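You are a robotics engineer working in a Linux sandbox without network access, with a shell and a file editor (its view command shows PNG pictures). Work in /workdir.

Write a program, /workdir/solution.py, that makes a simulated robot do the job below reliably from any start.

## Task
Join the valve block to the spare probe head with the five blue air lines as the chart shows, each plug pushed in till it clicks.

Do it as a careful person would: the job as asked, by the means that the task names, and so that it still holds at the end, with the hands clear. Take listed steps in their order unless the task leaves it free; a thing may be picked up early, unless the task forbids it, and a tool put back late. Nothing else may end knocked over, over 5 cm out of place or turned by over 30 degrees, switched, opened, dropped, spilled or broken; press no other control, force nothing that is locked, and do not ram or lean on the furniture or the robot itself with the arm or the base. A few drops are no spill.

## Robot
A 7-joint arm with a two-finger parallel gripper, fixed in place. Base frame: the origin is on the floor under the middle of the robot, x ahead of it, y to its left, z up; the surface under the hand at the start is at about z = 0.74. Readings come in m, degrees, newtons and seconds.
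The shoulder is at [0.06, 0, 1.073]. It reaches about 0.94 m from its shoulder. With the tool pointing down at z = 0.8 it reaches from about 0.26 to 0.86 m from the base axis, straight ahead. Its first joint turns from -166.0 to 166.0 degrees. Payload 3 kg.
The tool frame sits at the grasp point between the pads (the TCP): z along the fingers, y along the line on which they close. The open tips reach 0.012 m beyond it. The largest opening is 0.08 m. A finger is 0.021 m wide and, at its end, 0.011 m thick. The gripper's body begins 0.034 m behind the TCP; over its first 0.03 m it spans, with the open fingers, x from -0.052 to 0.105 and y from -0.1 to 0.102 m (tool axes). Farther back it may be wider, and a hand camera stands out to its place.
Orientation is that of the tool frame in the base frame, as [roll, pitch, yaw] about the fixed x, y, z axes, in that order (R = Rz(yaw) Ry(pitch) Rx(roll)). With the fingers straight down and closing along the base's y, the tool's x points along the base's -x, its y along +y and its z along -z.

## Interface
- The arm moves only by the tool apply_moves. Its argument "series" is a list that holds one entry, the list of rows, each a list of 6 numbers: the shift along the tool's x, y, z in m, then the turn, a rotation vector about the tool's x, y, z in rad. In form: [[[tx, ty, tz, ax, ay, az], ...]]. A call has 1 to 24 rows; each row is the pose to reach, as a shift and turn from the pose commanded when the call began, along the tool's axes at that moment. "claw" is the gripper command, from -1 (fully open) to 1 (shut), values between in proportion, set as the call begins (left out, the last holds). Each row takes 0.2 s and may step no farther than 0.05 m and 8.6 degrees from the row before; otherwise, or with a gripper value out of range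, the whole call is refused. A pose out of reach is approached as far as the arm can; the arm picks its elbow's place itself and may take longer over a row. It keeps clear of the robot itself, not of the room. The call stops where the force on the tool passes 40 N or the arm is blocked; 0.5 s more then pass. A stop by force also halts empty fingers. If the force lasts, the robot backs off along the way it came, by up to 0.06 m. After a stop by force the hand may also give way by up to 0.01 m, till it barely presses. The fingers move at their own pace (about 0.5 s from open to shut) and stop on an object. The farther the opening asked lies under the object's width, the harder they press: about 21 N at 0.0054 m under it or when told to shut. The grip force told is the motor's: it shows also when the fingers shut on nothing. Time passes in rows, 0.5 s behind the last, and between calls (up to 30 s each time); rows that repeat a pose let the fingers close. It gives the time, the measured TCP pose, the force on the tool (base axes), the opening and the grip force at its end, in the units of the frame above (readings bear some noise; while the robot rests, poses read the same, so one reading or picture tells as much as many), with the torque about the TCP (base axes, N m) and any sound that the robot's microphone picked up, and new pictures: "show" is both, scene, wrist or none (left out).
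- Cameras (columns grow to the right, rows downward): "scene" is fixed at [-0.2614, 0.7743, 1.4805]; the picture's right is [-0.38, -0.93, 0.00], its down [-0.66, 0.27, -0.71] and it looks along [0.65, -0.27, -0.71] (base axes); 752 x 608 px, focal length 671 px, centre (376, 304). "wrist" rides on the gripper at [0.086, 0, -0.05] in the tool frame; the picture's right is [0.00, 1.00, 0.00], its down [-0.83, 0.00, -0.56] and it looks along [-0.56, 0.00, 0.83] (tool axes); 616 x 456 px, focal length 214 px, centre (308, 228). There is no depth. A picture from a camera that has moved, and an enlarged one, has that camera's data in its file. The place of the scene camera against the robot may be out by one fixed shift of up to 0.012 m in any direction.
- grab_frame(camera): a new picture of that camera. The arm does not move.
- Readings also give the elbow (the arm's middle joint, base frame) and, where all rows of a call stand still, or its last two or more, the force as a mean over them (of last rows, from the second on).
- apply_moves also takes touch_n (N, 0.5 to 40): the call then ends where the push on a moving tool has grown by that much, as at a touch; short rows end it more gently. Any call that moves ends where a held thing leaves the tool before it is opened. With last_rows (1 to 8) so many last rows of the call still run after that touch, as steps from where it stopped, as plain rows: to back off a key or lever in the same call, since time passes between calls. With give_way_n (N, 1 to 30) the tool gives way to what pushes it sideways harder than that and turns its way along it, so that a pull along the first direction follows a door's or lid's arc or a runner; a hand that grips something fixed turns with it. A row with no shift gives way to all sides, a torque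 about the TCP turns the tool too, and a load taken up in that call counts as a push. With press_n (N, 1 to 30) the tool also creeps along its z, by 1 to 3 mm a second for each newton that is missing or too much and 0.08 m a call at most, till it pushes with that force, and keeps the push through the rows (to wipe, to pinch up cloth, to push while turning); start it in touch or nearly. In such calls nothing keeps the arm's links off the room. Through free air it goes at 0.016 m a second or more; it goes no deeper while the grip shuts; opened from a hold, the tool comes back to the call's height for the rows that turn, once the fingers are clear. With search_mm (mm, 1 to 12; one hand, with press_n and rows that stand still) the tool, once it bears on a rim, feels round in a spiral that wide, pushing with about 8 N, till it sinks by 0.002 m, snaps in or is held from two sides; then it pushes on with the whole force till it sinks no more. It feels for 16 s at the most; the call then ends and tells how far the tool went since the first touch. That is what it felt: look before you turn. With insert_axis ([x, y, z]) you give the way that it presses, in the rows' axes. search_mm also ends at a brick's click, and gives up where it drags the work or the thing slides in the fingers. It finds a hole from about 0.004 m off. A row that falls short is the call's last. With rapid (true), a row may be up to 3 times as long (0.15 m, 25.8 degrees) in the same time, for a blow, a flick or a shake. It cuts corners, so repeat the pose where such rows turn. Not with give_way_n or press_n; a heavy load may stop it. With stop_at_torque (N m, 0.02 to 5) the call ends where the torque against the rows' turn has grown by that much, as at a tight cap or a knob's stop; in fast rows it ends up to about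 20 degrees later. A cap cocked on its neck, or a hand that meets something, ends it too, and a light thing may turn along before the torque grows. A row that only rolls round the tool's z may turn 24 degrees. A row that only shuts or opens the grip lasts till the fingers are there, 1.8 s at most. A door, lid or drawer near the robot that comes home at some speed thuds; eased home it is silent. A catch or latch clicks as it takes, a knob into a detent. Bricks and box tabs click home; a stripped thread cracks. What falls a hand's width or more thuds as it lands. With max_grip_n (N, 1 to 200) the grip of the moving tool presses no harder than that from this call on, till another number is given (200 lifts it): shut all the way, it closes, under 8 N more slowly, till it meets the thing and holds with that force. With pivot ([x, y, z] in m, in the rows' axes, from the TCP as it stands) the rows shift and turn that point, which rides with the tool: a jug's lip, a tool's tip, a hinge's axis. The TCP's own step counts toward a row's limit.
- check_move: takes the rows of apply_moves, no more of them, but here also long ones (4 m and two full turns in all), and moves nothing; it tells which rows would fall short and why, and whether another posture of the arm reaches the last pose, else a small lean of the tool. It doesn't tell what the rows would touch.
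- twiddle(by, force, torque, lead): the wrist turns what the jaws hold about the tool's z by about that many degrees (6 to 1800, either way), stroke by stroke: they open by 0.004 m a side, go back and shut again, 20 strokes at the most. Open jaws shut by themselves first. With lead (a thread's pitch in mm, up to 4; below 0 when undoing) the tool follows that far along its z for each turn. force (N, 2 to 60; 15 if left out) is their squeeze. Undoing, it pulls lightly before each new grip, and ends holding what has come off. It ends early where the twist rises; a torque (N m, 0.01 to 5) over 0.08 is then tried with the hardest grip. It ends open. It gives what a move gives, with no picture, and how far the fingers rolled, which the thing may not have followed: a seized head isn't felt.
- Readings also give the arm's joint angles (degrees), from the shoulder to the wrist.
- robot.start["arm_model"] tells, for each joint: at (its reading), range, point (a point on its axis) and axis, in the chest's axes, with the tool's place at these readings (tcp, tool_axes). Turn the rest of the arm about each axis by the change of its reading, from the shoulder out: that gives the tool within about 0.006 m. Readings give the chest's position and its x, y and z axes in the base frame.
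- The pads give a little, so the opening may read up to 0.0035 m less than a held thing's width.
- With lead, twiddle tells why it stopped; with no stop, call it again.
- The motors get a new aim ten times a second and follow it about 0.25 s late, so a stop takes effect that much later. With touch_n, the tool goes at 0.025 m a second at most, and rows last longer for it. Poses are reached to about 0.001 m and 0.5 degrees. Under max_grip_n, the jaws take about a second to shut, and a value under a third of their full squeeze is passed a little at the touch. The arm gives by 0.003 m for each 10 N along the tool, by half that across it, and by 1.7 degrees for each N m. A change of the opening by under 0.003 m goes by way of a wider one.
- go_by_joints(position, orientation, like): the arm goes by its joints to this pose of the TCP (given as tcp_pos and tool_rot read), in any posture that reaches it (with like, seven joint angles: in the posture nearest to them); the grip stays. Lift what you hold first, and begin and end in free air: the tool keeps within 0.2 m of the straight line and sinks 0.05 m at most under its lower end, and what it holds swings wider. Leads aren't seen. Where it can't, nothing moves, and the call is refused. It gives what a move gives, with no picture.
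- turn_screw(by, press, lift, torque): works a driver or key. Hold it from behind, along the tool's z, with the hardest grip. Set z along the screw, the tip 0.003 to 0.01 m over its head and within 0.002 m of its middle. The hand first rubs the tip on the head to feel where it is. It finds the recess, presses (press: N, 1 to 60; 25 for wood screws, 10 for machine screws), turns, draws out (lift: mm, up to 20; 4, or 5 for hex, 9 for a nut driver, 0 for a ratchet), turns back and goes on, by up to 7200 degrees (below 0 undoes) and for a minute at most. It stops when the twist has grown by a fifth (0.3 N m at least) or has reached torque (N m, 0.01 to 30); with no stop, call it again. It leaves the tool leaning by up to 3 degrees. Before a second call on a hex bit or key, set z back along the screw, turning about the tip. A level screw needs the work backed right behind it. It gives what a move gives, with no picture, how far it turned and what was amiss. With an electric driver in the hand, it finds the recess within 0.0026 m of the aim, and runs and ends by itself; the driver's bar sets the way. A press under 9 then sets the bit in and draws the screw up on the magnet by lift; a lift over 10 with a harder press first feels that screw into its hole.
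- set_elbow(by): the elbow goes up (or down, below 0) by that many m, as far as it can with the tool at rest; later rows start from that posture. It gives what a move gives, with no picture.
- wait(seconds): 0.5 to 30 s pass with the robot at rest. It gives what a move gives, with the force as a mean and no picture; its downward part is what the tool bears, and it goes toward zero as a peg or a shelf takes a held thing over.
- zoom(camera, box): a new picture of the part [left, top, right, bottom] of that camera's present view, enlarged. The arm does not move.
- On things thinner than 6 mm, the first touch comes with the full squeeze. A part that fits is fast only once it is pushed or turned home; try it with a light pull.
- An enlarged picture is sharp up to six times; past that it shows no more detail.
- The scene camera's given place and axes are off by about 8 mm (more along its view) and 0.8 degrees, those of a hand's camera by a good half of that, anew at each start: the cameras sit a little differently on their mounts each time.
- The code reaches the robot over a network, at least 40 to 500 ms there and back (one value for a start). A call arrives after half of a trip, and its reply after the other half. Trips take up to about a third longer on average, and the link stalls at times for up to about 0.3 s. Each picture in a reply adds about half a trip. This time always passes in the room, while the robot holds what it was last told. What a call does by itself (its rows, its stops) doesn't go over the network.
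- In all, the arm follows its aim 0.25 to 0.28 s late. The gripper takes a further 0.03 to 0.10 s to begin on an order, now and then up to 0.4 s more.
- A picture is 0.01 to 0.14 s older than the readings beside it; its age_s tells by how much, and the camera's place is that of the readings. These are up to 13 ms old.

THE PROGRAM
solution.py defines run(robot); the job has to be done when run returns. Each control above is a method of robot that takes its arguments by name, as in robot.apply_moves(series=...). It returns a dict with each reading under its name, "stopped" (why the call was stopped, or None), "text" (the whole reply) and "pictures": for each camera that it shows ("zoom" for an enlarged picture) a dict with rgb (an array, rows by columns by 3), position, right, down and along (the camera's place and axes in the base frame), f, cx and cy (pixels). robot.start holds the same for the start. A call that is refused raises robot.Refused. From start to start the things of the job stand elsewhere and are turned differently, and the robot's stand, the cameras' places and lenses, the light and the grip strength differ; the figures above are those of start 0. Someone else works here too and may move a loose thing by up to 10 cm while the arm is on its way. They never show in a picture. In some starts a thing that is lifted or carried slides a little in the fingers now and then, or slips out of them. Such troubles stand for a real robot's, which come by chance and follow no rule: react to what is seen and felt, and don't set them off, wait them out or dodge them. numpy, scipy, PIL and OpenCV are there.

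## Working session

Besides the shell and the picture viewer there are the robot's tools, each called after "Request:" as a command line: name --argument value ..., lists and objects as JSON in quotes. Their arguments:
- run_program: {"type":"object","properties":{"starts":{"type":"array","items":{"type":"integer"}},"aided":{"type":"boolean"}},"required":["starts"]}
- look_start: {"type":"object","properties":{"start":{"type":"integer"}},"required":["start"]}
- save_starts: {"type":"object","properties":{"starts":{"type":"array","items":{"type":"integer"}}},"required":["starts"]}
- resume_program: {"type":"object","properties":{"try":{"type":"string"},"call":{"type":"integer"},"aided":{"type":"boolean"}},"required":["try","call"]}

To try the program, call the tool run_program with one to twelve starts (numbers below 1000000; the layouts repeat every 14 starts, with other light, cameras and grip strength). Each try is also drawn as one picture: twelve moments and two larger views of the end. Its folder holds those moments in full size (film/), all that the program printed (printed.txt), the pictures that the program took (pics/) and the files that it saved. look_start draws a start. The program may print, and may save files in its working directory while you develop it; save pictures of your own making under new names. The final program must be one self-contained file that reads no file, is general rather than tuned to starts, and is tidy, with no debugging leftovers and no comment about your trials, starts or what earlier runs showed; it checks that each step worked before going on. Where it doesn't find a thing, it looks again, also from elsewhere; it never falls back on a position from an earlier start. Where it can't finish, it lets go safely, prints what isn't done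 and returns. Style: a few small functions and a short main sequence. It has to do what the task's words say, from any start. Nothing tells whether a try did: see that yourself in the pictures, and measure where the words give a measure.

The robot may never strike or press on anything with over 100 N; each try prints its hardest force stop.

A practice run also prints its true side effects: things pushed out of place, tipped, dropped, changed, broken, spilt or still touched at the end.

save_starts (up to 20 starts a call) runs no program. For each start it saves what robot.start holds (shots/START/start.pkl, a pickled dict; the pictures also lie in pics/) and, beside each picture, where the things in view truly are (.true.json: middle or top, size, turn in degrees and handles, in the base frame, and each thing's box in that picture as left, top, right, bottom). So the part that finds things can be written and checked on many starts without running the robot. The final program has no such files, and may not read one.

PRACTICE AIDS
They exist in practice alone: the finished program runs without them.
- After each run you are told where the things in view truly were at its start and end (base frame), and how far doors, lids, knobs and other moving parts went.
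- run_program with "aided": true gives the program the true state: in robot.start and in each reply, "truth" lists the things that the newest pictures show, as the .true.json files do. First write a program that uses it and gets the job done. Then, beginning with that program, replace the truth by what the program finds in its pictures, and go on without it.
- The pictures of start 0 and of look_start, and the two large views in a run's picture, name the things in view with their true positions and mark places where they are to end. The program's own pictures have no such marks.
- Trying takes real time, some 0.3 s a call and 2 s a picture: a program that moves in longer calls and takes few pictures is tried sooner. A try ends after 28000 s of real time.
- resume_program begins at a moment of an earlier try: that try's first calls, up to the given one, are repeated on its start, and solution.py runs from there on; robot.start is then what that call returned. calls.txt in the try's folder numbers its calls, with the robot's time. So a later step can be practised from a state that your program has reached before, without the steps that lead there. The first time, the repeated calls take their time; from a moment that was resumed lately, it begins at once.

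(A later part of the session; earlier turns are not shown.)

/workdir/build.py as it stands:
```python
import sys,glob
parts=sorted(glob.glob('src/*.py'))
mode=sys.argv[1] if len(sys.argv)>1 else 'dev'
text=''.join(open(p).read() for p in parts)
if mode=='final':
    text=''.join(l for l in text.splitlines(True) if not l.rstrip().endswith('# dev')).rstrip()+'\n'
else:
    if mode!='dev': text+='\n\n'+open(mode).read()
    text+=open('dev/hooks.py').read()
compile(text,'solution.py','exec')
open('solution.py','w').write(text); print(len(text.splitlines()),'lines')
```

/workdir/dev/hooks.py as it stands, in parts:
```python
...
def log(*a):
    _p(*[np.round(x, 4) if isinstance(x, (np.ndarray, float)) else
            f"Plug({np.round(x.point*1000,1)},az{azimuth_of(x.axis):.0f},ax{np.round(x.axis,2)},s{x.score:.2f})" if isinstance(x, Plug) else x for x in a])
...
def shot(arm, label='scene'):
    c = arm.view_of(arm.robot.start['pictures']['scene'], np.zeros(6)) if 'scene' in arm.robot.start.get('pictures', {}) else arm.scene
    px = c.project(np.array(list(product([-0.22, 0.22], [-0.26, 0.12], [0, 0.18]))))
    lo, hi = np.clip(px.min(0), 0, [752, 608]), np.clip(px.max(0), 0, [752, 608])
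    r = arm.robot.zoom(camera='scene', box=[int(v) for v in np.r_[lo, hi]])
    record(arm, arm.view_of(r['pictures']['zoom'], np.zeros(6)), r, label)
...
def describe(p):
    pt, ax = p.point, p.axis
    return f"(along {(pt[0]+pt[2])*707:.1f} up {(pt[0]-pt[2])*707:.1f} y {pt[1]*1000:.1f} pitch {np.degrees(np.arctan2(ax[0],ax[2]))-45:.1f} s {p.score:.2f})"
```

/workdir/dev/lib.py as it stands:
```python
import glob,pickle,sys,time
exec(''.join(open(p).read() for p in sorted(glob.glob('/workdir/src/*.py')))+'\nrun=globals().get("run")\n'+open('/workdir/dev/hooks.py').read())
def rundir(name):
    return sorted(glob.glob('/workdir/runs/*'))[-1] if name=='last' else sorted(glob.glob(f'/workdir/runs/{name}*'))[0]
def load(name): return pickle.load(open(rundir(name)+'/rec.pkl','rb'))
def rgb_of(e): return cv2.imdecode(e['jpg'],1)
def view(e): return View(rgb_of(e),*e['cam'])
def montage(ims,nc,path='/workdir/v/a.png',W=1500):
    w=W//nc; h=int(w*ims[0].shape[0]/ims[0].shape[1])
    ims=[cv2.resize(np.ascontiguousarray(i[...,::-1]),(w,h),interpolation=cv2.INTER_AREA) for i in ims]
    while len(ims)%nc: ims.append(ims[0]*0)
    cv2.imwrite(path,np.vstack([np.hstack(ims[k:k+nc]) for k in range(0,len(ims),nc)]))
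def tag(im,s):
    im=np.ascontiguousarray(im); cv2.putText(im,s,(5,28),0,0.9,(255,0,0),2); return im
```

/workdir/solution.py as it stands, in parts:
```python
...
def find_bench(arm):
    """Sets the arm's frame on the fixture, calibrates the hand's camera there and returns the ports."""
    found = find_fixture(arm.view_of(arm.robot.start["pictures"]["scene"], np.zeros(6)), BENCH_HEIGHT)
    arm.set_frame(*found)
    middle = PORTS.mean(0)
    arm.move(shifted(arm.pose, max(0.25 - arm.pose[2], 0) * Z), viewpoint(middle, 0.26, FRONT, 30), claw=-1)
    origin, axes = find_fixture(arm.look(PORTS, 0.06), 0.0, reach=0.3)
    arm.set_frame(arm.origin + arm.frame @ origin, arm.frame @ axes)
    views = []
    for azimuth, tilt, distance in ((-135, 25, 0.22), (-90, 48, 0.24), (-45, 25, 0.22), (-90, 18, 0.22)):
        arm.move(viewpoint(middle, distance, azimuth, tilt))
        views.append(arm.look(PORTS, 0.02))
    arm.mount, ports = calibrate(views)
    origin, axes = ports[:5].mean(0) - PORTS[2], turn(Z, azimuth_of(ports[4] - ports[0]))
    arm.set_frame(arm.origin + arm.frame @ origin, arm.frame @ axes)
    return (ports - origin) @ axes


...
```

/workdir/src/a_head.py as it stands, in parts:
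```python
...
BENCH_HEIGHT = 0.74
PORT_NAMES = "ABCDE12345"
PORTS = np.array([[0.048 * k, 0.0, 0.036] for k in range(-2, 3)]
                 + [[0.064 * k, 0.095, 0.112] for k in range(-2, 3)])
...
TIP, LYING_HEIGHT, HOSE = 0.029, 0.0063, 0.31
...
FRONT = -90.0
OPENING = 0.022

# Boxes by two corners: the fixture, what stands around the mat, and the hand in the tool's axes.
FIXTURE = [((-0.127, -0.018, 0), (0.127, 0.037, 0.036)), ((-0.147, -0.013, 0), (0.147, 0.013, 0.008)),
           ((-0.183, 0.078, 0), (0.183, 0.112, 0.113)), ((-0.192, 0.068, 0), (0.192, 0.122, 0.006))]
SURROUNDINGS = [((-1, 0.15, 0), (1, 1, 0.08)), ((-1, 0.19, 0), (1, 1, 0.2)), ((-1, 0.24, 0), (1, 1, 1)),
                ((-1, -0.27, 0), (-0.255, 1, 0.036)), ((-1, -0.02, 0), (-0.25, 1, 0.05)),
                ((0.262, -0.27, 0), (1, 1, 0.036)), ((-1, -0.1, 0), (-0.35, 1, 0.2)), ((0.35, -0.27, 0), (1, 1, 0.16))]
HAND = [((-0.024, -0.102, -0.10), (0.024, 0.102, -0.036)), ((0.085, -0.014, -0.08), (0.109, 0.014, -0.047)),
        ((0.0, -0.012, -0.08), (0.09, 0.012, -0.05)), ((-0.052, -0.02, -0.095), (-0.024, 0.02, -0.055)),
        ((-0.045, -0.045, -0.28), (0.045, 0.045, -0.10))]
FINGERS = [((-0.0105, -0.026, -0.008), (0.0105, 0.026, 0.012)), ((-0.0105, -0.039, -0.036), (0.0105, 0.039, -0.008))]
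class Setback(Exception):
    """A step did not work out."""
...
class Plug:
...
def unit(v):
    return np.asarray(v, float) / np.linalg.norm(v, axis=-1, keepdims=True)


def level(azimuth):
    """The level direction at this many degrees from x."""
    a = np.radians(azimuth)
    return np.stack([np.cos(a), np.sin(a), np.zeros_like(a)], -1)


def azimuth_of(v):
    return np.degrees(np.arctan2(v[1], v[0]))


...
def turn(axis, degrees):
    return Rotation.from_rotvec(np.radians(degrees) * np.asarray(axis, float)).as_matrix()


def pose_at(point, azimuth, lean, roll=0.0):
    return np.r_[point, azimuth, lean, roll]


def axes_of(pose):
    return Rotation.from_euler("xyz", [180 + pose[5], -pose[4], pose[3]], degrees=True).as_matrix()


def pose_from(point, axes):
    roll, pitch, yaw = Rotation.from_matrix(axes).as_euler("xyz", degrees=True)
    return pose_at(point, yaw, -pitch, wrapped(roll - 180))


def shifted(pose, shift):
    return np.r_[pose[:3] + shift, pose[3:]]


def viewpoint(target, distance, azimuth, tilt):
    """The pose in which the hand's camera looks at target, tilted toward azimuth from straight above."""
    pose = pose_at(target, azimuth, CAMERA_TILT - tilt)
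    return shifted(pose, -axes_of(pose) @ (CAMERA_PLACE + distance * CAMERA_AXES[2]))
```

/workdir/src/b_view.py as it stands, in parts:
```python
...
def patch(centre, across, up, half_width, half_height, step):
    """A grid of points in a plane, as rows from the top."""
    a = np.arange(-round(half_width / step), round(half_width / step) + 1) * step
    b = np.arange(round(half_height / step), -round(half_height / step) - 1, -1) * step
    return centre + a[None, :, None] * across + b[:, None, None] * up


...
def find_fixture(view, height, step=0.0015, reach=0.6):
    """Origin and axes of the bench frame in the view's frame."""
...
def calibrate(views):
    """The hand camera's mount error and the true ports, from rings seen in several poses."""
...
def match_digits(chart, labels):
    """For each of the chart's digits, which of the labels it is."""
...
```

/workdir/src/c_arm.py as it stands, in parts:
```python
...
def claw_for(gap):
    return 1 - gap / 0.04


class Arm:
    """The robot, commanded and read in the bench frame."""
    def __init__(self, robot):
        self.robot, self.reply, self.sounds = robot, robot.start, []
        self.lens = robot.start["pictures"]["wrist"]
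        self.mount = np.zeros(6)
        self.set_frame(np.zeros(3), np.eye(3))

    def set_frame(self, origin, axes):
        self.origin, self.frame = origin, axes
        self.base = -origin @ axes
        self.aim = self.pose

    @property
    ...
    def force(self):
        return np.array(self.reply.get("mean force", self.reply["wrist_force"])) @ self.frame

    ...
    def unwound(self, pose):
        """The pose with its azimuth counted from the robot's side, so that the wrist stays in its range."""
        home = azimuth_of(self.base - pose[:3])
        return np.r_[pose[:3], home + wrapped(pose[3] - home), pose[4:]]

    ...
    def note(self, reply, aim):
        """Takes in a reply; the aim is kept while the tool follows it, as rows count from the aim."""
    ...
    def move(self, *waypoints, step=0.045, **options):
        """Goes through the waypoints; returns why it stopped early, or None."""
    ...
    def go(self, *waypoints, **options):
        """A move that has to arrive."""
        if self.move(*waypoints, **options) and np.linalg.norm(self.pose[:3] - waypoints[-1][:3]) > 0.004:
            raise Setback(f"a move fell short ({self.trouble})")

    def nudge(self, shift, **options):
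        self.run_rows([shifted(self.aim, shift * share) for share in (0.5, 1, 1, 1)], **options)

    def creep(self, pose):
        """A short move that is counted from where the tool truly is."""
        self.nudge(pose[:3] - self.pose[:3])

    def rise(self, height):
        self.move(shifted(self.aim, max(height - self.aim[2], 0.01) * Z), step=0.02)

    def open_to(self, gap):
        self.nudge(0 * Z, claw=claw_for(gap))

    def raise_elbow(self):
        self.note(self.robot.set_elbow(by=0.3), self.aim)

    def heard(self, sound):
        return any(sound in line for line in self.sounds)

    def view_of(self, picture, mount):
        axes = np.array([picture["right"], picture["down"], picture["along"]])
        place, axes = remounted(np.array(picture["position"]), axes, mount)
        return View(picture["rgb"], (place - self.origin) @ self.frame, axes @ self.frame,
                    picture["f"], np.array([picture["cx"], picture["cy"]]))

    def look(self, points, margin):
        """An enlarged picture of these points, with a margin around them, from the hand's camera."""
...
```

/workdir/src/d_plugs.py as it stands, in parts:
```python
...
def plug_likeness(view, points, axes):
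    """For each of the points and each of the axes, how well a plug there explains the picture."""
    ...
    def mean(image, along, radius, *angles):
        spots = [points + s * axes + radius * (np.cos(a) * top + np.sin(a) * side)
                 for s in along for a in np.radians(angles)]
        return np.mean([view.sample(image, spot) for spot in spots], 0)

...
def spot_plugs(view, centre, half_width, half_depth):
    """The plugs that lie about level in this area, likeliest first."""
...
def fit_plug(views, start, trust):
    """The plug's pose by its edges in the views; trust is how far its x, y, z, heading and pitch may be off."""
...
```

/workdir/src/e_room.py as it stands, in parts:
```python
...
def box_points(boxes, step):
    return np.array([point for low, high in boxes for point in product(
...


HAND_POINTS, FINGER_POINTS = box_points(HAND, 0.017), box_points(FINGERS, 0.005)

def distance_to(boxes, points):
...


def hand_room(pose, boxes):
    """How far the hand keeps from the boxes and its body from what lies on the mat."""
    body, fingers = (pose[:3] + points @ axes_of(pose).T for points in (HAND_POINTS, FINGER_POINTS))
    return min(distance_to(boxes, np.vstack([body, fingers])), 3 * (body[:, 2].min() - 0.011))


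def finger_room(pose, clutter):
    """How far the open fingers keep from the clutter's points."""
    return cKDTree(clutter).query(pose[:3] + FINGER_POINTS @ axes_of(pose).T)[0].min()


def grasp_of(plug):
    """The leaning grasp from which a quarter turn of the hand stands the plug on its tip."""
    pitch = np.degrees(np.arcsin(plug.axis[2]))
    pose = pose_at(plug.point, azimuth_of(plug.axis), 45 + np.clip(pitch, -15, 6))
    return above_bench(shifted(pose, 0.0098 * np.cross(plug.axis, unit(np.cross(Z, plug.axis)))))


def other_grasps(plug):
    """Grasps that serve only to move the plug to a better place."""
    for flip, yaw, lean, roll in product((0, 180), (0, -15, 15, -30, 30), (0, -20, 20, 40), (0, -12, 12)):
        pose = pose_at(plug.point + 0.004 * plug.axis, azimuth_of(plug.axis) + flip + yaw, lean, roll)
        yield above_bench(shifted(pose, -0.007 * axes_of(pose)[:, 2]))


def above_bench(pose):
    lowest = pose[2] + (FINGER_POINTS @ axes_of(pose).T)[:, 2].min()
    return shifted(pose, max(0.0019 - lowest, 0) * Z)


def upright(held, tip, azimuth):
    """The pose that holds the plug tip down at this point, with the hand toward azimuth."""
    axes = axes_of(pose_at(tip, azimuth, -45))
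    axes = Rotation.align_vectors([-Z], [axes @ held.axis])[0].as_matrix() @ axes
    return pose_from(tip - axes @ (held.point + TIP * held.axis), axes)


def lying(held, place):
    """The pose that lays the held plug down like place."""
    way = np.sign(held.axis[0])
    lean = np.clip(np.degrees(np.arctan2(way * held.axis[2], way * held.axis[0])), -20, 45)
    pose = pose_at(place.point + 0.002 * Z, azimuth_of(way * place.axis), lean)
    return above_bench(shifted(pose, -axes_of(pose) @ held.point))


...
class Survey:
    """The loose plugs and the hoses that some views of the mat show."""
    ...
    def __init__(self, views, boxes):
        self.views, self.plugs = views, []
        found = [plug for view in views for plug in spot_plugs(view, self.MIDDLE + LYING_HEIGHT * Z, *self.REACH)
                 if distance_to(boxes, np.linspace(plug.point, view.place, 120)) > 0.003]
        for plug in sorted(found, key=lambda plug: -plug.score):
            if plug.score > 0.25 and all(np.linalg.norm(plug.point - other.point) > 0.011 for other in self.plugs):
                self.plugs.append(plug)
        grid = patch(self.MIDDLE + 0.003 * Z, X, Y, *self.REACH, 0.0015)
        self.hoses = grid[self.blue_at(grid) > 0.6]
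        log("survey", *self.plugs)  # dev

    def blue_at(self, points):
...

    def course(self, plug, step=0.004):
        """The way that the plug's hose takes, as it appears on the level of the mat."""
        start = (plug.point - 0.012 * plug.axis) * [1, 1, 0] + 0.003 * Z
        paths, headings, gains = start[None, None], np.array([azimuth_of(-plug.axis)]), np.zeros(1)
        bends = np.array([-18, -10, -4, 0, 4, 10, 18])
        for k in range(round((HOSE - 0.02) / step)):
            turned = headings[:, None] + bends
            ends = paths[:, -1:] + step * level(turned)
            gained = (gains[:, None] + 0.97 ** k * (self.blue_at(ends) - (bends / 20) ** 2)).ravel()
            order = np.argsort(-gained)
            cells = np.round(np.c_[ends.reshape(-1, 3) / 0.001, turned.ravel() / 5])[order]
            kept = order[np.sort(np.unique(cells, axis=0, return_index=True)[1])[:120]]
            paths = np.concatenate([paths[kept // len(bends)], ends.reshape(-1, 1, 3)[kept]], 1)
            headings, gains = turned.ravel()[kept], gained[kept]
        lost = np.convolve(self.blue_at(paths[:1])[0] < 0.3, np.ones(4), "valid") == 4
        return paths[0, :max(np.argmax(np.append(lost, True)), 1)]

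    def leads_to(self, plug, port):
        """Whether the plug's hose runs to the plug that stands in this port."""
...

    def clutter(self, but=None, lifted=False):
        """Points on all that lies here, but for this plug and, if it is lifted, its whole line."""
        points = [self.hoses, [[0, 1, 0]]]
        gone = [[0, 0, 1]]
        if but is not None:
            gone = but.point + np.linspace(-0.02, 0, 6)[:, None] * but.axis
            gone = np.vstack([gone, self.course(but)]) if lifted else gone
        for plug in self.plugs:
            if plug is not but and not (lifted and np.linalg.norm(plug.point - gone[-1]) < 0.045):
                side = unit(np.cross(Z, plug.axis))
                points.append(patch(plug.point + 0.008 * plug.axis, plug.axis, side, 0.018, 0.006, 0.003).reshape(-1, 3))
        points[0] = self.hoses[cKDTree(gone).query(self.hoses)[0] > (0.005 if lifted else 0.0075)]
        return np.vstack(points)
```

```bash
cd /workdir && python - <<'E'
s=open('src/e_room.py').read()
i=s.index('def hand_room'); j=s.index('def upright')
s=s[:i]+'''def hand_room(pose, boxes):
    """How far the hand keeps from the boxes."""
    return distance_to(boxes, pose[:3] + HAND_POINTS @ axes_of(pose).T)


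def room_among(clutter, pose):
    """How far the hand keeps from the clutter's points."""
    return distance_to(HAND + FINGERS, (clutter - pose[:3]) @ axes_of(pose))


def above_bench(pose):
    lowest = pose[2] + (HAND_POINTS @ axes_of(pose).T)[:, 2].min()
    return shifted(pose, max(-lowest, 0) * Z)


def grasp_of(plug):
    """The leaning grasp from which a quarter turn of the hand stands the plug on its tip."""
    pitch = np.degrees(np.arcsin(plug.axis[2]))
    up = np.cross(plug.axis, unit(np.cross(Z, plug.axis)))
    return above_bench(pose_at(plug.point + 0.009 * up - 0.001 * plug.axis, azimuth_of(plug.axis), 45 + np.clip(pitch, -15, 6)))


def other_grasps(plug, course):
    """Grasps of the plug or its hose that serve only to move it, each with how awkward it is."""
    spots = [(plug.point + along * plug.axis, plug.axis, 0) for along in (0.002, 0.012)]
    spots += [(course[k], course[k - 1] - course[k + 1], k / 10) for k in (4, 7, 10) if k + 1 < len(course)]
    for (point, axis, cost), flip, yaw, lean, roll in product(spots, (0, 180), (0, -20, 20), (0, -20, 30), (0, -12, 12)):
        pose = pose_at(point, azimuth_of(axis) + flip + yaw, lean, roll)
        yield above_bench(shifted(pose, -0.005 * axes_of(pose)[:, 2])), cost + abs(yaw) / 40 + abs(roll) / 24 + abs(lean) / 200


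'''+s[j:]
s=s.replace("HAND_POINTS, FINGER_POINTS = box_points(HAND, 0.017), box_points(FINGERS, 0.005)","HAND_POINTS = box_points(HAND + FINGERS, 0.017)")
s=s.replace('''    pose = pose_at(place.point + 0.002 * Z, azimuth_of(way * place.axis), lean)
    return above_bench(shifted(pose, -axes_of(pose) @ held.point))
''','''    pose = pose_at(place.point, azimuth_of(way * place.axis), lean)
    return shifted(above_bench(shifted(pose, -axes_of(pose) @ held.point)), 0.002 * Z)


def places_around(anchor, bearings, skew, boxes):
    """Places on the mat where a plug can be taken well, with its hose running toward the anchor."""
    places = [Plug(anchor * [1, 1, 0] + radius * level(bearing) + LYING_HEIGHT * Z, level(bearing + skew))
              for bearing, radius in product(np.arange(*bearings, 4.0), np.arange(0.15, 0.2, 0.006))]
    return [place for place in places
            if place.point[1] > -0.205 and abs(place.point[0]) < 0.19 and hand_room(grasp_of(place), boxes) > 0.015]


def clearness(place, clutter, wish):
    """High for a place that leaves the fingers room and lies near the point wished for."""
    return min(room_among(clutter, grasp_of(place)), 0.018) - 0.05 * np.linalg.norm(place.point - wish)
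''')
i=s.index('    def clutter')
s=s[:i]+'''    def clutter(self, plug, lifted):
        """Points on all that lies here, but for this plug's end of its line or, if it is lifted, the whole line."""
        course = self.course(plug)
        gone = np.vstack([plug.point + np.linspace(-0.012, 0, 5)[:, None] * plug.axis, course if lifted else course[:18]])
        points = [self.hoses[cKDTree(gone[:, :2]).query(self.hoses[:, :2])[0] > 0.006][::2], [[0, 1, 0]]]
        for other in self.plugs:
            if other is not plug and not (lifted and np.linalg.norm(other.point - gone[-1]) < 0.045):
                middle = other.point + 0.008 * other.axis + 0.005 * Z
                points.append(patch(middle, other.axis, np.cross(Z, other.axis), 0.018, 0.006, 0.003).reshape(-1, 3))
        return np.vstack(points)


'''
s=s.replace('''        self.hoses = grid[self.blue_at(grid) > 0.6]
''','''        self.hoses = grid[self.blue_at(grid) > 0.6]
        self.courses = {id(plug): self.traced(plug) for plug in self.plugs}
''')
s=s.replace('''    def course(self, plug, step=0.004):
''','''    def course(self, plug):
        return self.courses[id(plug)]

    def traced(self, plug, step=0.004):
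''')
open('src/e_room.py','w').write(s)
E
cat > src/f_setup.py <<'E'
# ---------------------------------------------------------------- getting ready

def first_that_works(step, variants):
    """The step's result with the first of the variants under which it meets no setback."""
    for variant in variants[:-1]:
        try:
            return step(*variant)
        except Setback as why:
            print(f"Looking again: {why}.")
    return step(*variants[-1])


def find_bench(arm):
    """Sets the arm's frame on the fixture, calibrates the hand's camera there and returns the ports."""
    def from_afar(bearing):
        if bearing is None:
            return find_fixture(arm.view_of(arm.robot.start["pictures"]["scene"], np.zeros(6)), BENCH_HEIGHT)
        target = 0.6 * level(bearing) + BENCH_HEIGHT * Z
        arm.move(viewpoint(target, 0.42, bearing + 180, 25))
        return find_fixture(arm.look(target, 0.25), BENCH_HEIGHT)

    def from_near(swing, further):
        arm.move(viewpoint(middle, 0.26 + further, FRONT + swing, 30))
        arm.shift_frame(*find_fixture(arm.look(PORTS, 0.06 + further), 0.0, reach=0.3))
        views = []
        for azimuth, tilt, distance in ((-45, 25, 0.22), (0, 48, 0.24), (45, 25, 0.22), (0, 20, 0.22)):
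            arm.move(viewpoint(middle, distance + further, FRONT + swing + azimuth, tilt))
            views.append(arm.look(PORTS, 0.02))
        return calibrate(views)

    middle = PORTS.mean(0)
    arm.rise(BENCH_HEIGHT + 0.25)
    arm.shift_frame(*first_that_works(from_afar, [(None,), (50,), (15,), (85,), (-20,), (-55,)]))
    arm.mount, ports = first_that_works(from_near, [(0, 0), (15, 0.03), (-15, 0.06)])
    origin, axes = ports[:5].mean(0) - PORTS[2], turn(Z, azimuth_of(ports[4] - ports[0]))
    arm.shift_frame(origin, axes)
    return (ports - origin) @ axes


def read_chart(arm):
    """For each valve from the left, the index of the port that the chart gives it."""
    def from_there(swing, tilt, distance):
        arm.move(viewpoint(np.array([0.02, 0.15, 0.14]), distance, FRONT + swing, tilt))
        views = [arm.look(plane[::10, ::10].reshape(-1, 3), 0.01) for plane in planes]
        return 5 + match_digits(*map(digits, views, planes))

    planes = (patch(np.array([0.03, 0.23, 0.197]), X, unit([0, 0.63, 1]), 0.22, 0.06, 0.001),
              patch(np.array([0.0, 0.08, 0.098]), X, Z, 0.16, 0.018, 0.0005))
    return first_that_works(from_there, [(0, 58, 0.32), (-20, 64, 0.30), (20, 52, 0.30), (0, 68, 0.38)])


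E
python - <<'E'
def sub(path, old, new):
    s=open(path).read(); assert s.count(old)==1, (path, old, s.count(old)); open(path,'w').write(s.replace(old,new))
sub('src/c_arm.py','''        self.set_frame(np.zeros(3), np.eye(3))

    def set_frame(self, origin, axes):
        self.origin, self.frame = origin, axes
        self.base = -origin @ axes
        self.aim = self.pose
''','''        self.origin, self.frame = np.zeros(3), np.eye(3)
        self.aim = self.pose

    def shift_frame(self, origin, axes):
        """Takes a new frame, given in the present one."""
        self.origin, self.frame = self.origin + self.frame @ origin, self.frame @ axes
        self.aim = pose_from((self.aim[:3] - origin) @ axes, axes.T @ axes_of(self.aim))
''')
sub('src/c_arm.py','home = azimuth_of(self.base - pose[:3])','home = azimuth_of(-self.origin @ self.frame - pose[:3])')
E
cat > src/g_job.py <<'E'
# ---------------------------------------------------------------- handling a plug

def crossing(views, points):
    """Where the views' lines of sight to these points pass closest to each other."""
    across = [np.eye(3) - np.outer(ray, ray) for ray in (unit(p - view.place) for view, p in zip(views, points))]
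    return np.linalg.solve(sum(across), sum(a @ p for a, p in zip(across, points)))


def approach(grasp):
    """The poses by which the hand comes down: high up, aside for a first look, and over the grasp for a second."""
    side = level(grasp[3] + 90)
    side *= np.sign(side @ (Survey.MIDDLE - 0.05 * Y - grasp[:3]))
    aside = shifted(grasp, 0.065 * side + (0.19 if grasp[1] > -0.04 else 0.11) * Z)
    aside[4] = min(aside[4], 30)
    return np.r_[aside[:2], 0.23, aside[3:]], aside, shifted(grasp, (aside[2] - grasp[2]) * Z), shifted(grasp, 0.05 * Z)


def close_look(arm, plug, grasp):
    """The plug measured from two sides; the hand ends above the grasp."""
    poses, views, seen = approach(grasp), [], []
    for way in (poses[:2], poses[2:]):
        arm.go(*way, claw=claw_for(OPENING))
        views.append(arm.look(plug.point + 0.01 * plug.axis, 0.042))
        seen.append([found for found in spot_plugs(views[-1], plug.point, 0.018, 0.018) if found.axis @ plug.axis > 0.7])
        if not seen[-1]:
            raise Setback("the plug is not where it was seen")
    guess = Plug(crossing(views, [found[0].point for found in seen]), seen[1][0].axis)
    free = fit_plug(views, guess, np.array([0.005, 0.005, 0.005, 0.15, 0.15]))
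    flat = fit_plug(views, seen[1][0], np.array([0.005, 0.005, 0.0003, 0.15, 0.02]))
    log("close", *[f[0] for f in seen], guess, free, flat)  # dev
    best = free if LYING_HEIGHT + 0.0015 < free.point[2] < 0.03 and free.score > flat.score else flat
    if best.score < 0.4:
        raise Setback("the plug is unclear from close by")
    return best


def pick_up(arm, plug, grasp):
    """Grips the plug, with the grasp moved to where the plug proves to be; returns it in the tool's axes."""
    true = close_look(arm, plug, grasp)
    grasp = grasp_of(true) if is_direct(plug, grasp) else above_bench(shifted(grasp, true.point - plug.point))
    arm.go(shifted(grasp, 0.021 * Z), step=0.015)
    arm.creep(shifted(grasp, 0.017 * Z))
    arm.move(shifted(arm.aim, (grasp - arm.pose)[:3] - 0.001 * Z), step=0.0015, touch_n=4)
    if arm.pose[2] > grasp[2] + 0.0045:
        raise Setback("the fingers do not get down beside the plug")
    arm.open_to(0)
    if arm.gap < 0.0015:
        raise Setback("the fingers closed on nothing")
    axes = axes_of(arm.pose)
    return Plug((true.point - arm.pose[:3]) @ axes * [1, 0, 1], unit(true.axis @ axes * [1, 0, 1]))


def is_direct(plug, grasp):
    return np.allclose(grasp, grasp_of(plug))


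def in_hand(arm, held):
    """The held plug, slid along its axis to where the hand's camera shows it now."""
    if not 0.008 < arm.gap < 0.0135:
        raise Setback("the plug does not sit between the pads")
    axes = axes_of(arm.pose)
    point, axis = arm.pose[:3] + axes @ held.point, axes @ held.axis
    view = arm.look(point + 0.008 * axis, 0.029)
    slides = np.arange(-0.012, 0.012, 0.00025)
    likeness = plug_likeness(view, point + slides[:, None] * axis, axis[None])[:, 0]
    slide = np.average(slides, weights=np.maximum(likeness - 0.5 * likeness.max(), 1e-9))
    seen = fit_plug([view], Plug(point + slide * axis, axis), np.array([0.004, 0.004, 0.004, 0.15, 0.15]))  # dev
    log("held", describe(held), "slide", slide * 1000, likeness.max(), "seen", describe(Plug((seen.point - arm.pose[:3]) @ axes, seen.axis @ axes, seen.score)))  # dev
    if likeness.max() < 0.03 or not -0.004 < slide < 0.006:
        raise Setback("the plug has slid in the fingers")
    return Plug(held.point + slide * held.axis, held.axis)


def way_in(held, port, azimuth):
    """The poses by which the plug comes down over the port, and those by which the hand leaves."""
    hover = upright(held, port + 0.012 * Z, azimuth)
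    seated = shifted(hover, -0.021 * Z)
    clear = shifted(seated, 0.035 * level(azimuth) + 0.018 * Z)
    away = pose_at(clear[:3] + 0.03 * level(azimuth) + 0.1 * Z, azimuth, -15)
    return [shifted(hover, 0.045 * Z), hover], [seated, clear, away]


def push_home(arm, held, spot, azimuth):
    """Pushes the plug down at this spot; returns whether it clicked."""
    level_with_rim = upright(held, spot, azimuth)
    for height in (0.006, 0.0035, 0.001):
        arm.creep(shifted(level_with_rim, height * Z))
    arm.sounds.clear()
    for _ in range(8):
        arm.nudge(-0.003 * Z)
        sunk = level_with_rim[2] - arm.pose[2] > 0.0022
        if arm.force[2] > (8 if arm.heard("snap") or not sunk else 20):
            break
    off = (arm.pose - level_with_rim)[:3] * 1000  # dev
    log("push", round(off @ level(azimuth), 1), round(off @ level(azimuth + 90), 1), round(off[2], 1), round(arm.force[2], 1), arm.heard("snap"))  # dev
    return arm.heard("snap")


def insert(arm, held, port, azimuth):
    """Stands the held plug in the port, pushes it home and lets go; returns the pose in which it was let go."""
    arm.go(*way_in(held, port, azimuth)[0], step=0.02)
    held = in_hand(arm, held)
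    for nearer, aside in TRIALS:
        log("trial", nearer * 1000, aside * 1000)  # dev
        if push_home(arm, held, port + nearer * level(azimuth) + aside * level(azimuth + 90), azimuth):
            break
        arm.go(np.r_[arm.aim[:2], upright(held, port + 0.008 * Z, azimuth)[2], arm.aim[3:]], step=0.004)
        if arm.gap < 0.008:
            raise Setback("the plug has slipped out of the fingers")
    else:
        shot(arm)  # dev
        raise Setback("the plug did not click")
    arm.nudge((arm.force[2] - 2) / 2200 * Z)
    arm.open_to(OPENING)
    leave = way_in(held, port, azimuth)[1]
    arm.move(leave[1], step=0.005, touch_n=5)
    arm.move(leave[2], step=0.015)


# ---------------------------------------------------------------- the job

class Job:
    def __init__(self, arm, ports):
        self.arm, self.ports, self.filled = arm, ports, set()
        self.held = self.before = self.tail = self.clutter = self.anchor = None
        self.failed, self.setbacks = [], 0

    @property
    def boxes(self):
        return FIXTURE + [(self.ports[k] - [0.008, 0.008, 0], self.ports[k] + [0.008, 0.008, 0.04]) for k in self.filled]

    def survey(self, behind):
        """Looks over the mat, after each setback from another side, and if asked also behind the valve block."""
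        def halves(y):
            return [self.arm.look(patch(np.array([x, y, 0]), X, Y, 0.15, 0.075, 0.075).reshape(-1, 3), 0.015) for x in (-0.15, 0.15)]

        aside = (0, 0.05, -0.05)[self.setbacks % 3]
        self.arm.move(viewpoint(np.array([aside, -0.045, 0.0]), 0.30, FRONT, 18), claw=-1)
        self.arm.raise_elbow()
        views = halves(-0.2)
        if behind:
            self.arm.move(viewpoint(np.array([aside, 0.085, 0.0]), 0.31, FRONT, 22))
        return Survey(views + halves(-0.02), self.boxes)

    def choose(self, mat, worths):
        """The plug that is best taken next and a grasp for it; one that lies badly is only moved."""
        boxes, choices = self.boxes + SURROUNDINGS, []
        for plug, worth in worths:
            clutter = mat.clutter(plug, lifted=False)
            clutter = clutter[np.argsort(np.linalg.norm(clutter - plug.point, axis=1))[:900]]
            failed = [grasp for point, grasp in self.failed if np.linalg.norm(point - plug.point) < 0.008]
            for grasp, cost in [(grasp_of(plug), -3), *other_grasps(plug, mat.course(plug))]:
                room, gap = hand_room(grasp, boxes), room_among(clutter, grasp)
                if room > 0.005 and grasp[2] < plug.point[2] + 0.016:
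                    merit = 50 * min(room, 0.02) + 1000 * min(gap, 0.0035) + 100 * min(gap, 0.01) - cost
                    repeats = sum(np.linalg.norm((grasp - old)[:3]) < 0.012 and abs(grasp[4] - old[4]) < 10 for old in failed)
                    choices.append((worth + merit - 2 * len(failed) - 2 * repeats, plug, grasp))
                    if cost < 0 and merit > 7 and not failed:
                        break
        for value, plug, grasp in sorted(choices, key=lambda choice: -choice[0])[:60]:
            if self.arm.reaches(*approach(grasp), grasp):
                log("choose", plug, "direct" if is_direct(plug, grasp) else grasp, value)  # dev
                return plug, grasp
        raise Setback("no plug lies where it can be taken")

    def take(self, mat, worths, anchor=None):
        """Picks up the best of these plugs; returns whether it is held so that it can be pushed in."""
        plug, grasp = self.choose(mat, worths)
        self.course, self.clutter = mat.course(plug), mat.clutter(plug, lifted=True)
        self.anchor = self.course[:40][-1] if anchor is None else anchor
        self.failed.append((plug.point, grasp))
        self.held = pick_up(self.arm, plug, grasp)
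        self.arm.go(shifted(self.arm.aim, 0.03 * Z), step=0.01)
        self.failed.pop()
        return is_direct(plug, grasp) and 0.009 < self.arm.gap < 0.0128

    def put_down(self):
        """Lays the held plug on a clear place, pointing away from the anchor."""
        arm, here = self.arm, self.arm.pose[:3]
        places = places_around(self.anchor, (-200, 20), 0, self.boxes + SURROUNDINGS)
        for self.tail in sorted(places, key=lambda place: -clearness(place, self.clutter, here))[:60]:
            pose = lying(self.held, self.tail)
            way = [shifted(pose, np.clip(here[2], 0.06, 0.17) * Z), shifted(pose, 0.012 * Z)]
            if arm.reaches(*way, *approach(grasp_of(self.tail)), grasp_of(self.tail)):
                log("put", self.tail)  # dev
                arm.rise(way[0][2])
                arm.move(*way, step=0.02)
                arm.move(pose, step=0.002, touch_n=4)
                break
        self.let_go()

    def let_go(self):
        self.arm.open_to(OPENING)
        self.held = None
        self.arm.rise(0.2)

    def take_line(self, port):
        """Picks up a free line: first one that lies on the fixture or at the edge, then one that frees the most room."""
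        def worth(plug):
            course, clutter = mat.course(plug), mat.clutter(plug, lifted=True)
            urgent = 9 * (max(course[:, 1].max(), plug.point[1]) > -0.005) + 3 * (plug.point[1] < -0.25)
            return plug.score + urgent + 150 * max(clearness(place, clutter, port - 0.18 * Y) for place in places[::2])

        mat = self.before = self.survey(behind=not self.filled or self.setbacks > 0)
        places = places_around(port, BEARINGS, SKEW, self.boxes)
        return self.take(mat, [(plug, worth(plug)) for plug in mat.plugs if len(mat.course(plug)) > 4])

    def plug_valve(self, valve):
        """Lets the held line hang, lays its far end ready on the mat and pushes its near end into the valve."""
        arm, port = self.arm, self.ports[valve]
        middle = np.clip(self.course.mean(0), [-0.1, -0.18, 0], [0.1, 0.06, 0])
        arm.go(pose_at(middle + 0.25 * Z, arm.aim[3], 45), pose_at([0, -0.15, 0.385], arm.aim[3], 45), step=0.025)
        places = places_around(port, BEARINGS, SKEW, self.boxes)
        for self.tail in sorted(places, key=lambda place: -clearness(place, self.clutter, port - 0.18 * Y))[:60]:
            out = azimuth_of(self.tail.axis) - SKEW
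            hang = pose_at(self.tail.point * [1, 1, 0] + 0.081 * level(out - 48) + 0.385 * Z, out - 70, 45)
            lay = [shifted(hang, -0.075 * Z), pose_at(hang[:3] + 0.12 * level(out + 146) - 0.165 * Z, out - 50, 40),
                   pose_at(port * [1, 1, 0] + 0.05 * level(out - 30) + 0.16 * Z, out - 30, 10)]
            down, leave = way_in(self.held, port, out - 30)
            if (room_among(self.clutter, leave[0]) > 0.002 and hand_room(leave[0], FIXTURE[2:]) > 0.01
                    and arm.reaches(hang, *lay, *down, *leave, *approach(grasp_of(self.tail)), grasp_of(self.tail))):
                break
        else:
            raise Setback("no place for the far end is in reach")
        log("lay", self.tail, clearness(self.tail, self.clutter, self.tail.point))  # dev
        arm.go(hang, step=0.02)
        arm.note(arm.robot.wait(seconds=2), arm.aim)
        arm.go(*lay, step=0.02)
        self.anchor = port
        insert(arm, self.held, port, out - 30)
        self.held = None
        self.filled.add(valve)

    def take_tail(self, port):
        """Picks up the plug at the far end of the line that stands in this port."""
        def signs(plug):
            expected = np.linalg.norm(plug.point - self.tail.point) < 0.04 and plug.axis @ self.tail.axis > 0.5
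            new = all(np.linalg.norm(plug.point - old.point) > 0.012 or plug.axis @ old.axis < 0.8 for old in self.before.plugs)
            log("signs", plug, expected, new, mat.leads_to(plug, port), len(mat.course(plug)))  # dev
            return int(expected) + new + mat.leads_to(plug, port) + 0.1 * plug.score

        mat = self.survey(behind=False)
        best = max((plug for plug in mat.plugs if np.linalg.norm(plug.point - port) < HOSE), key=signs, default=None)
        if best is None or signs(best) < 2:
            raise Setback("the line's far end is not in view")
        self.tail = best
        return self.take(mat, [(best, 0)], port)

    def plug_probe(self, valve, probe):
        """Pushes the held end of the valve's line into the probe."""
        arm, port = self.arm, self.ports[probe]
        between = (port + self.ports[valve]) / 2 * X - 0.1 * Y + 0.2 * Z
        for azimuth in FRONT + np.array([-15, -30, 0, -45, 15]):
            ready = [pose_at(between, azimuth, 25), upright(self.held, port + 0.06 * Z + 0.05 * level(azimuth), azimuth)]
            if arm.reaches(*ready, *sum(way_in(self.held, port, azimuth), [])):
                break
        arm.go(*ready, step=0.025)
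        insert(arm, self.held, port, azimuth)
        self.held = None
        self.filled.add(probe)

    def advance(self, valve, probe):
        """Does the next step toward joining these two ports."""
        if valve not in self.filled and self.take_line(self.ports[valve]):
            self.plug_valve(valve)
        elif valve in self.filled and self.take_tail(self.ports[valve]):
            self.plug_probe(valve, probe)
        else:
            self.put_down()

    def recover(self):
        """Gets the hand empty and clear after a setback."""
        if self.held is not None and self.arm.gap > 0.0015:
            if self.arm.aim[4] < -30:
                self.arm.move(shifted(self.arm.aim, 0.05 * Z + 0.05 * level(self.arm.aim[3])), step=0.01)
            self.put_down()
        else:
            self.let_go()

    def join(self, valve, probe):
        """Joins two ports with a line; returns whether that was done."""
        self.setbacks = 0
        for _ in range(9):
            try:
                self.advance(valve, probe)
            except Setback as why:
                print(f"Line {PORT_NAMES[valve]}-{PORT_NAMES[probe]}: {why}.")
                log("SETBACK", str(why))  # dev
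                shot(self.arm)  # dev
                self.setbacks += 1
                self.recover()
            if probe in self.filled:
                return True
        return False


def run(robot):
    arm = Arm(robot)
    job = Job(arm, find_bench(arm))
    chart = read_chart(arm)
    for valve in (4, 3, 2, 1, 0):
        if not job.join(valve, chart[valve]):
            break
    arm.move(pose_at([0, -0.13, 0.3], FRONT, -5)); shot(arm, "done"); arm.look(PORTS, 0.08)  # dev
    arm.move(pose_at([0, -0.13, 0.3], FRONT, 0))
    print("Filled:", "".join(PORT_NAMES[k] for k in sorted(job.filled)))
E
python - <<'E'
def sub(path, old, new):
    s=open(path).read(); assert s.count(old)==1, (path, old, s.count(old)); open(path,'w').write(s.replace(old,new))
sub('src/a_head.py','OPENING = 0.022\n','''OPENING = 0.022
# The bearings from a valve at which a line's far end is laid down, and how far its plug then points off them.
BEARINGS, SKEW = (-112, -56), -33
# Where the tip is tried on a port: nearer to the hand, and aside.
TRIALS = np.array([(0.5, 0), (3.3, 0), (-2.3, 0), (6, 0.7), (-5, -0.7), (2, -2), (-1, 2), (-7.7, 0.7), (8.7, -0.7)]) / 1000
''')
E
python build.py && cat > /tmp/t6.py <<'E'
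exec(open('/workdir/dev/lib.py').read())
class FakeArm:
    def reaches(self,*a): return True
for name,idx in (('010_start2',range(7,11)),('010_start3',range(7,11)),('010_start0',range(7,11)),('010_start3',range(15,19)),('008_start11',range(7,11)),('008_start6',range(7,11))):
    R=load(name); t=time.time()
    job=Job(FakeArm(),PORTS); mat=Survey([view(R[k]) for k in idx],FIXTURE); t1=time.time()
    job.survey=lambda behind: mat
    job.take=lambda mat,w,a=None: (log('worths',*[(np.round(p.point[:2]*1000).astype(int).tolist(),len(mat.course(p)),round(v,1)) for p,v in w]), job.choose(mat,w))
    job.take_line(PORTS[4]); print(name,round(t1-t,1),round(time.time()-t1,1))
E
python /tmp/t6.py | grep -v ^survey
```

```text
1021 lines
worths ([131, -101], 70, np.float64(3.0)) ([132, -246], 70, np.float64(2.5)) ([174, -206], 70, np.float64(2.5)) ([107, -166], 70, np.float64(2.5)) ([-188, -244], 70, np.float64(2.2)) ([-189, -116], 70, np.float64(2.7)) ([-144, -180], 70, np.float64(2.2)) ([-214, -158], 70, np.float64(2.2)) ([-184, 7], 8, np.float64(11.1))
choose Plug([-184.     7.     6.3],az-170,ax[-0.98 -0.17  0.  ],s0.62) [  -0.1953    0.004     0.0171 -150.        0.      -12.    ] 15.0194
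010_start2 2.2 5.0
worths ([166, -100], 70, np.float64(1.8)) ([99, -77], 70, np.float64(1.5)) ([182, -206], 70, np.float64(1.5)) ([189, -148], 70, np.float64(11.3)) ([90, -164], 70, np.float64(2.7)) ([-222, -87], 70, np.float64(1.2)) ([-154, -108], 70, np.float64(1.4)) ([-232, -167], 70, np.float64(1.5)) ([-138, -199], 70, np.float64(1.1)) ([-30, 53], 70, np.float64(10.1))
choose Plug([ 189.  -148.     6.3],az-10,ax[ 0.98 -0.17  0.  ],s0.98) direct 18.9218
010_start3 2.4 5.2
worths ([226, -212], 70, np.float64(2.5)) ([167, -232], 70, np.float64(2.5)) ([101, -44], 70, np.float64(2.5)) ([117, -93], 70, np.float64(3.0)) ([121, -166], 70, np.float64(3.0)) ([-90, -171], 70, np.float64(2.3)) ([-203, -97], 70, np.float64(2.7)) ([-218, -59], 70, np.float64(2.2)) ([-152, -226], 70, np.float64(2.1)) ([-198, -146], 70, np.float64(2.7))
choose Plug([ 121.  -166.     6.3],az-10,ax[ 0.98 -0.17  0.  ],s0.92) direct 9.0354
010_start0 2.1 5.8
worths ([166, -100], 70, np.float64(2.5)) ([99, -77], 70, np.float64(2.0)) ([90, -164], 70, np.float64(2.4)) ([182, -206], 70, np.float64(2.0)) ([123, -175], 62, np.float64(11.3)) ([-232, -167], 70, np.float64(1.6)) ([-138, -199], 70, np.float64(1.5)) ([-221, -90], 70, np.float64(1.4)) ([-154, -111], 70, np.float64(2.0))
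choose Plug([ 123.  -175.     6.3],az-110,ax[-0.34 -0.94  0.  ],s0.91) [   0.1404   -0.1391    0.012  -112.        0.        0.    ] 16.0748
010_start3 1.9 4.4Traceback (most recent call last):
  File "/tmp/t6.py", line 6, in <module>
    job=Job(FakeArm(),PORTS); mat=Survey([view(R[k]) for k in idx],FIXTURE); t1=time.time()
                                               ~^^^
IndexError: list index out of range
```

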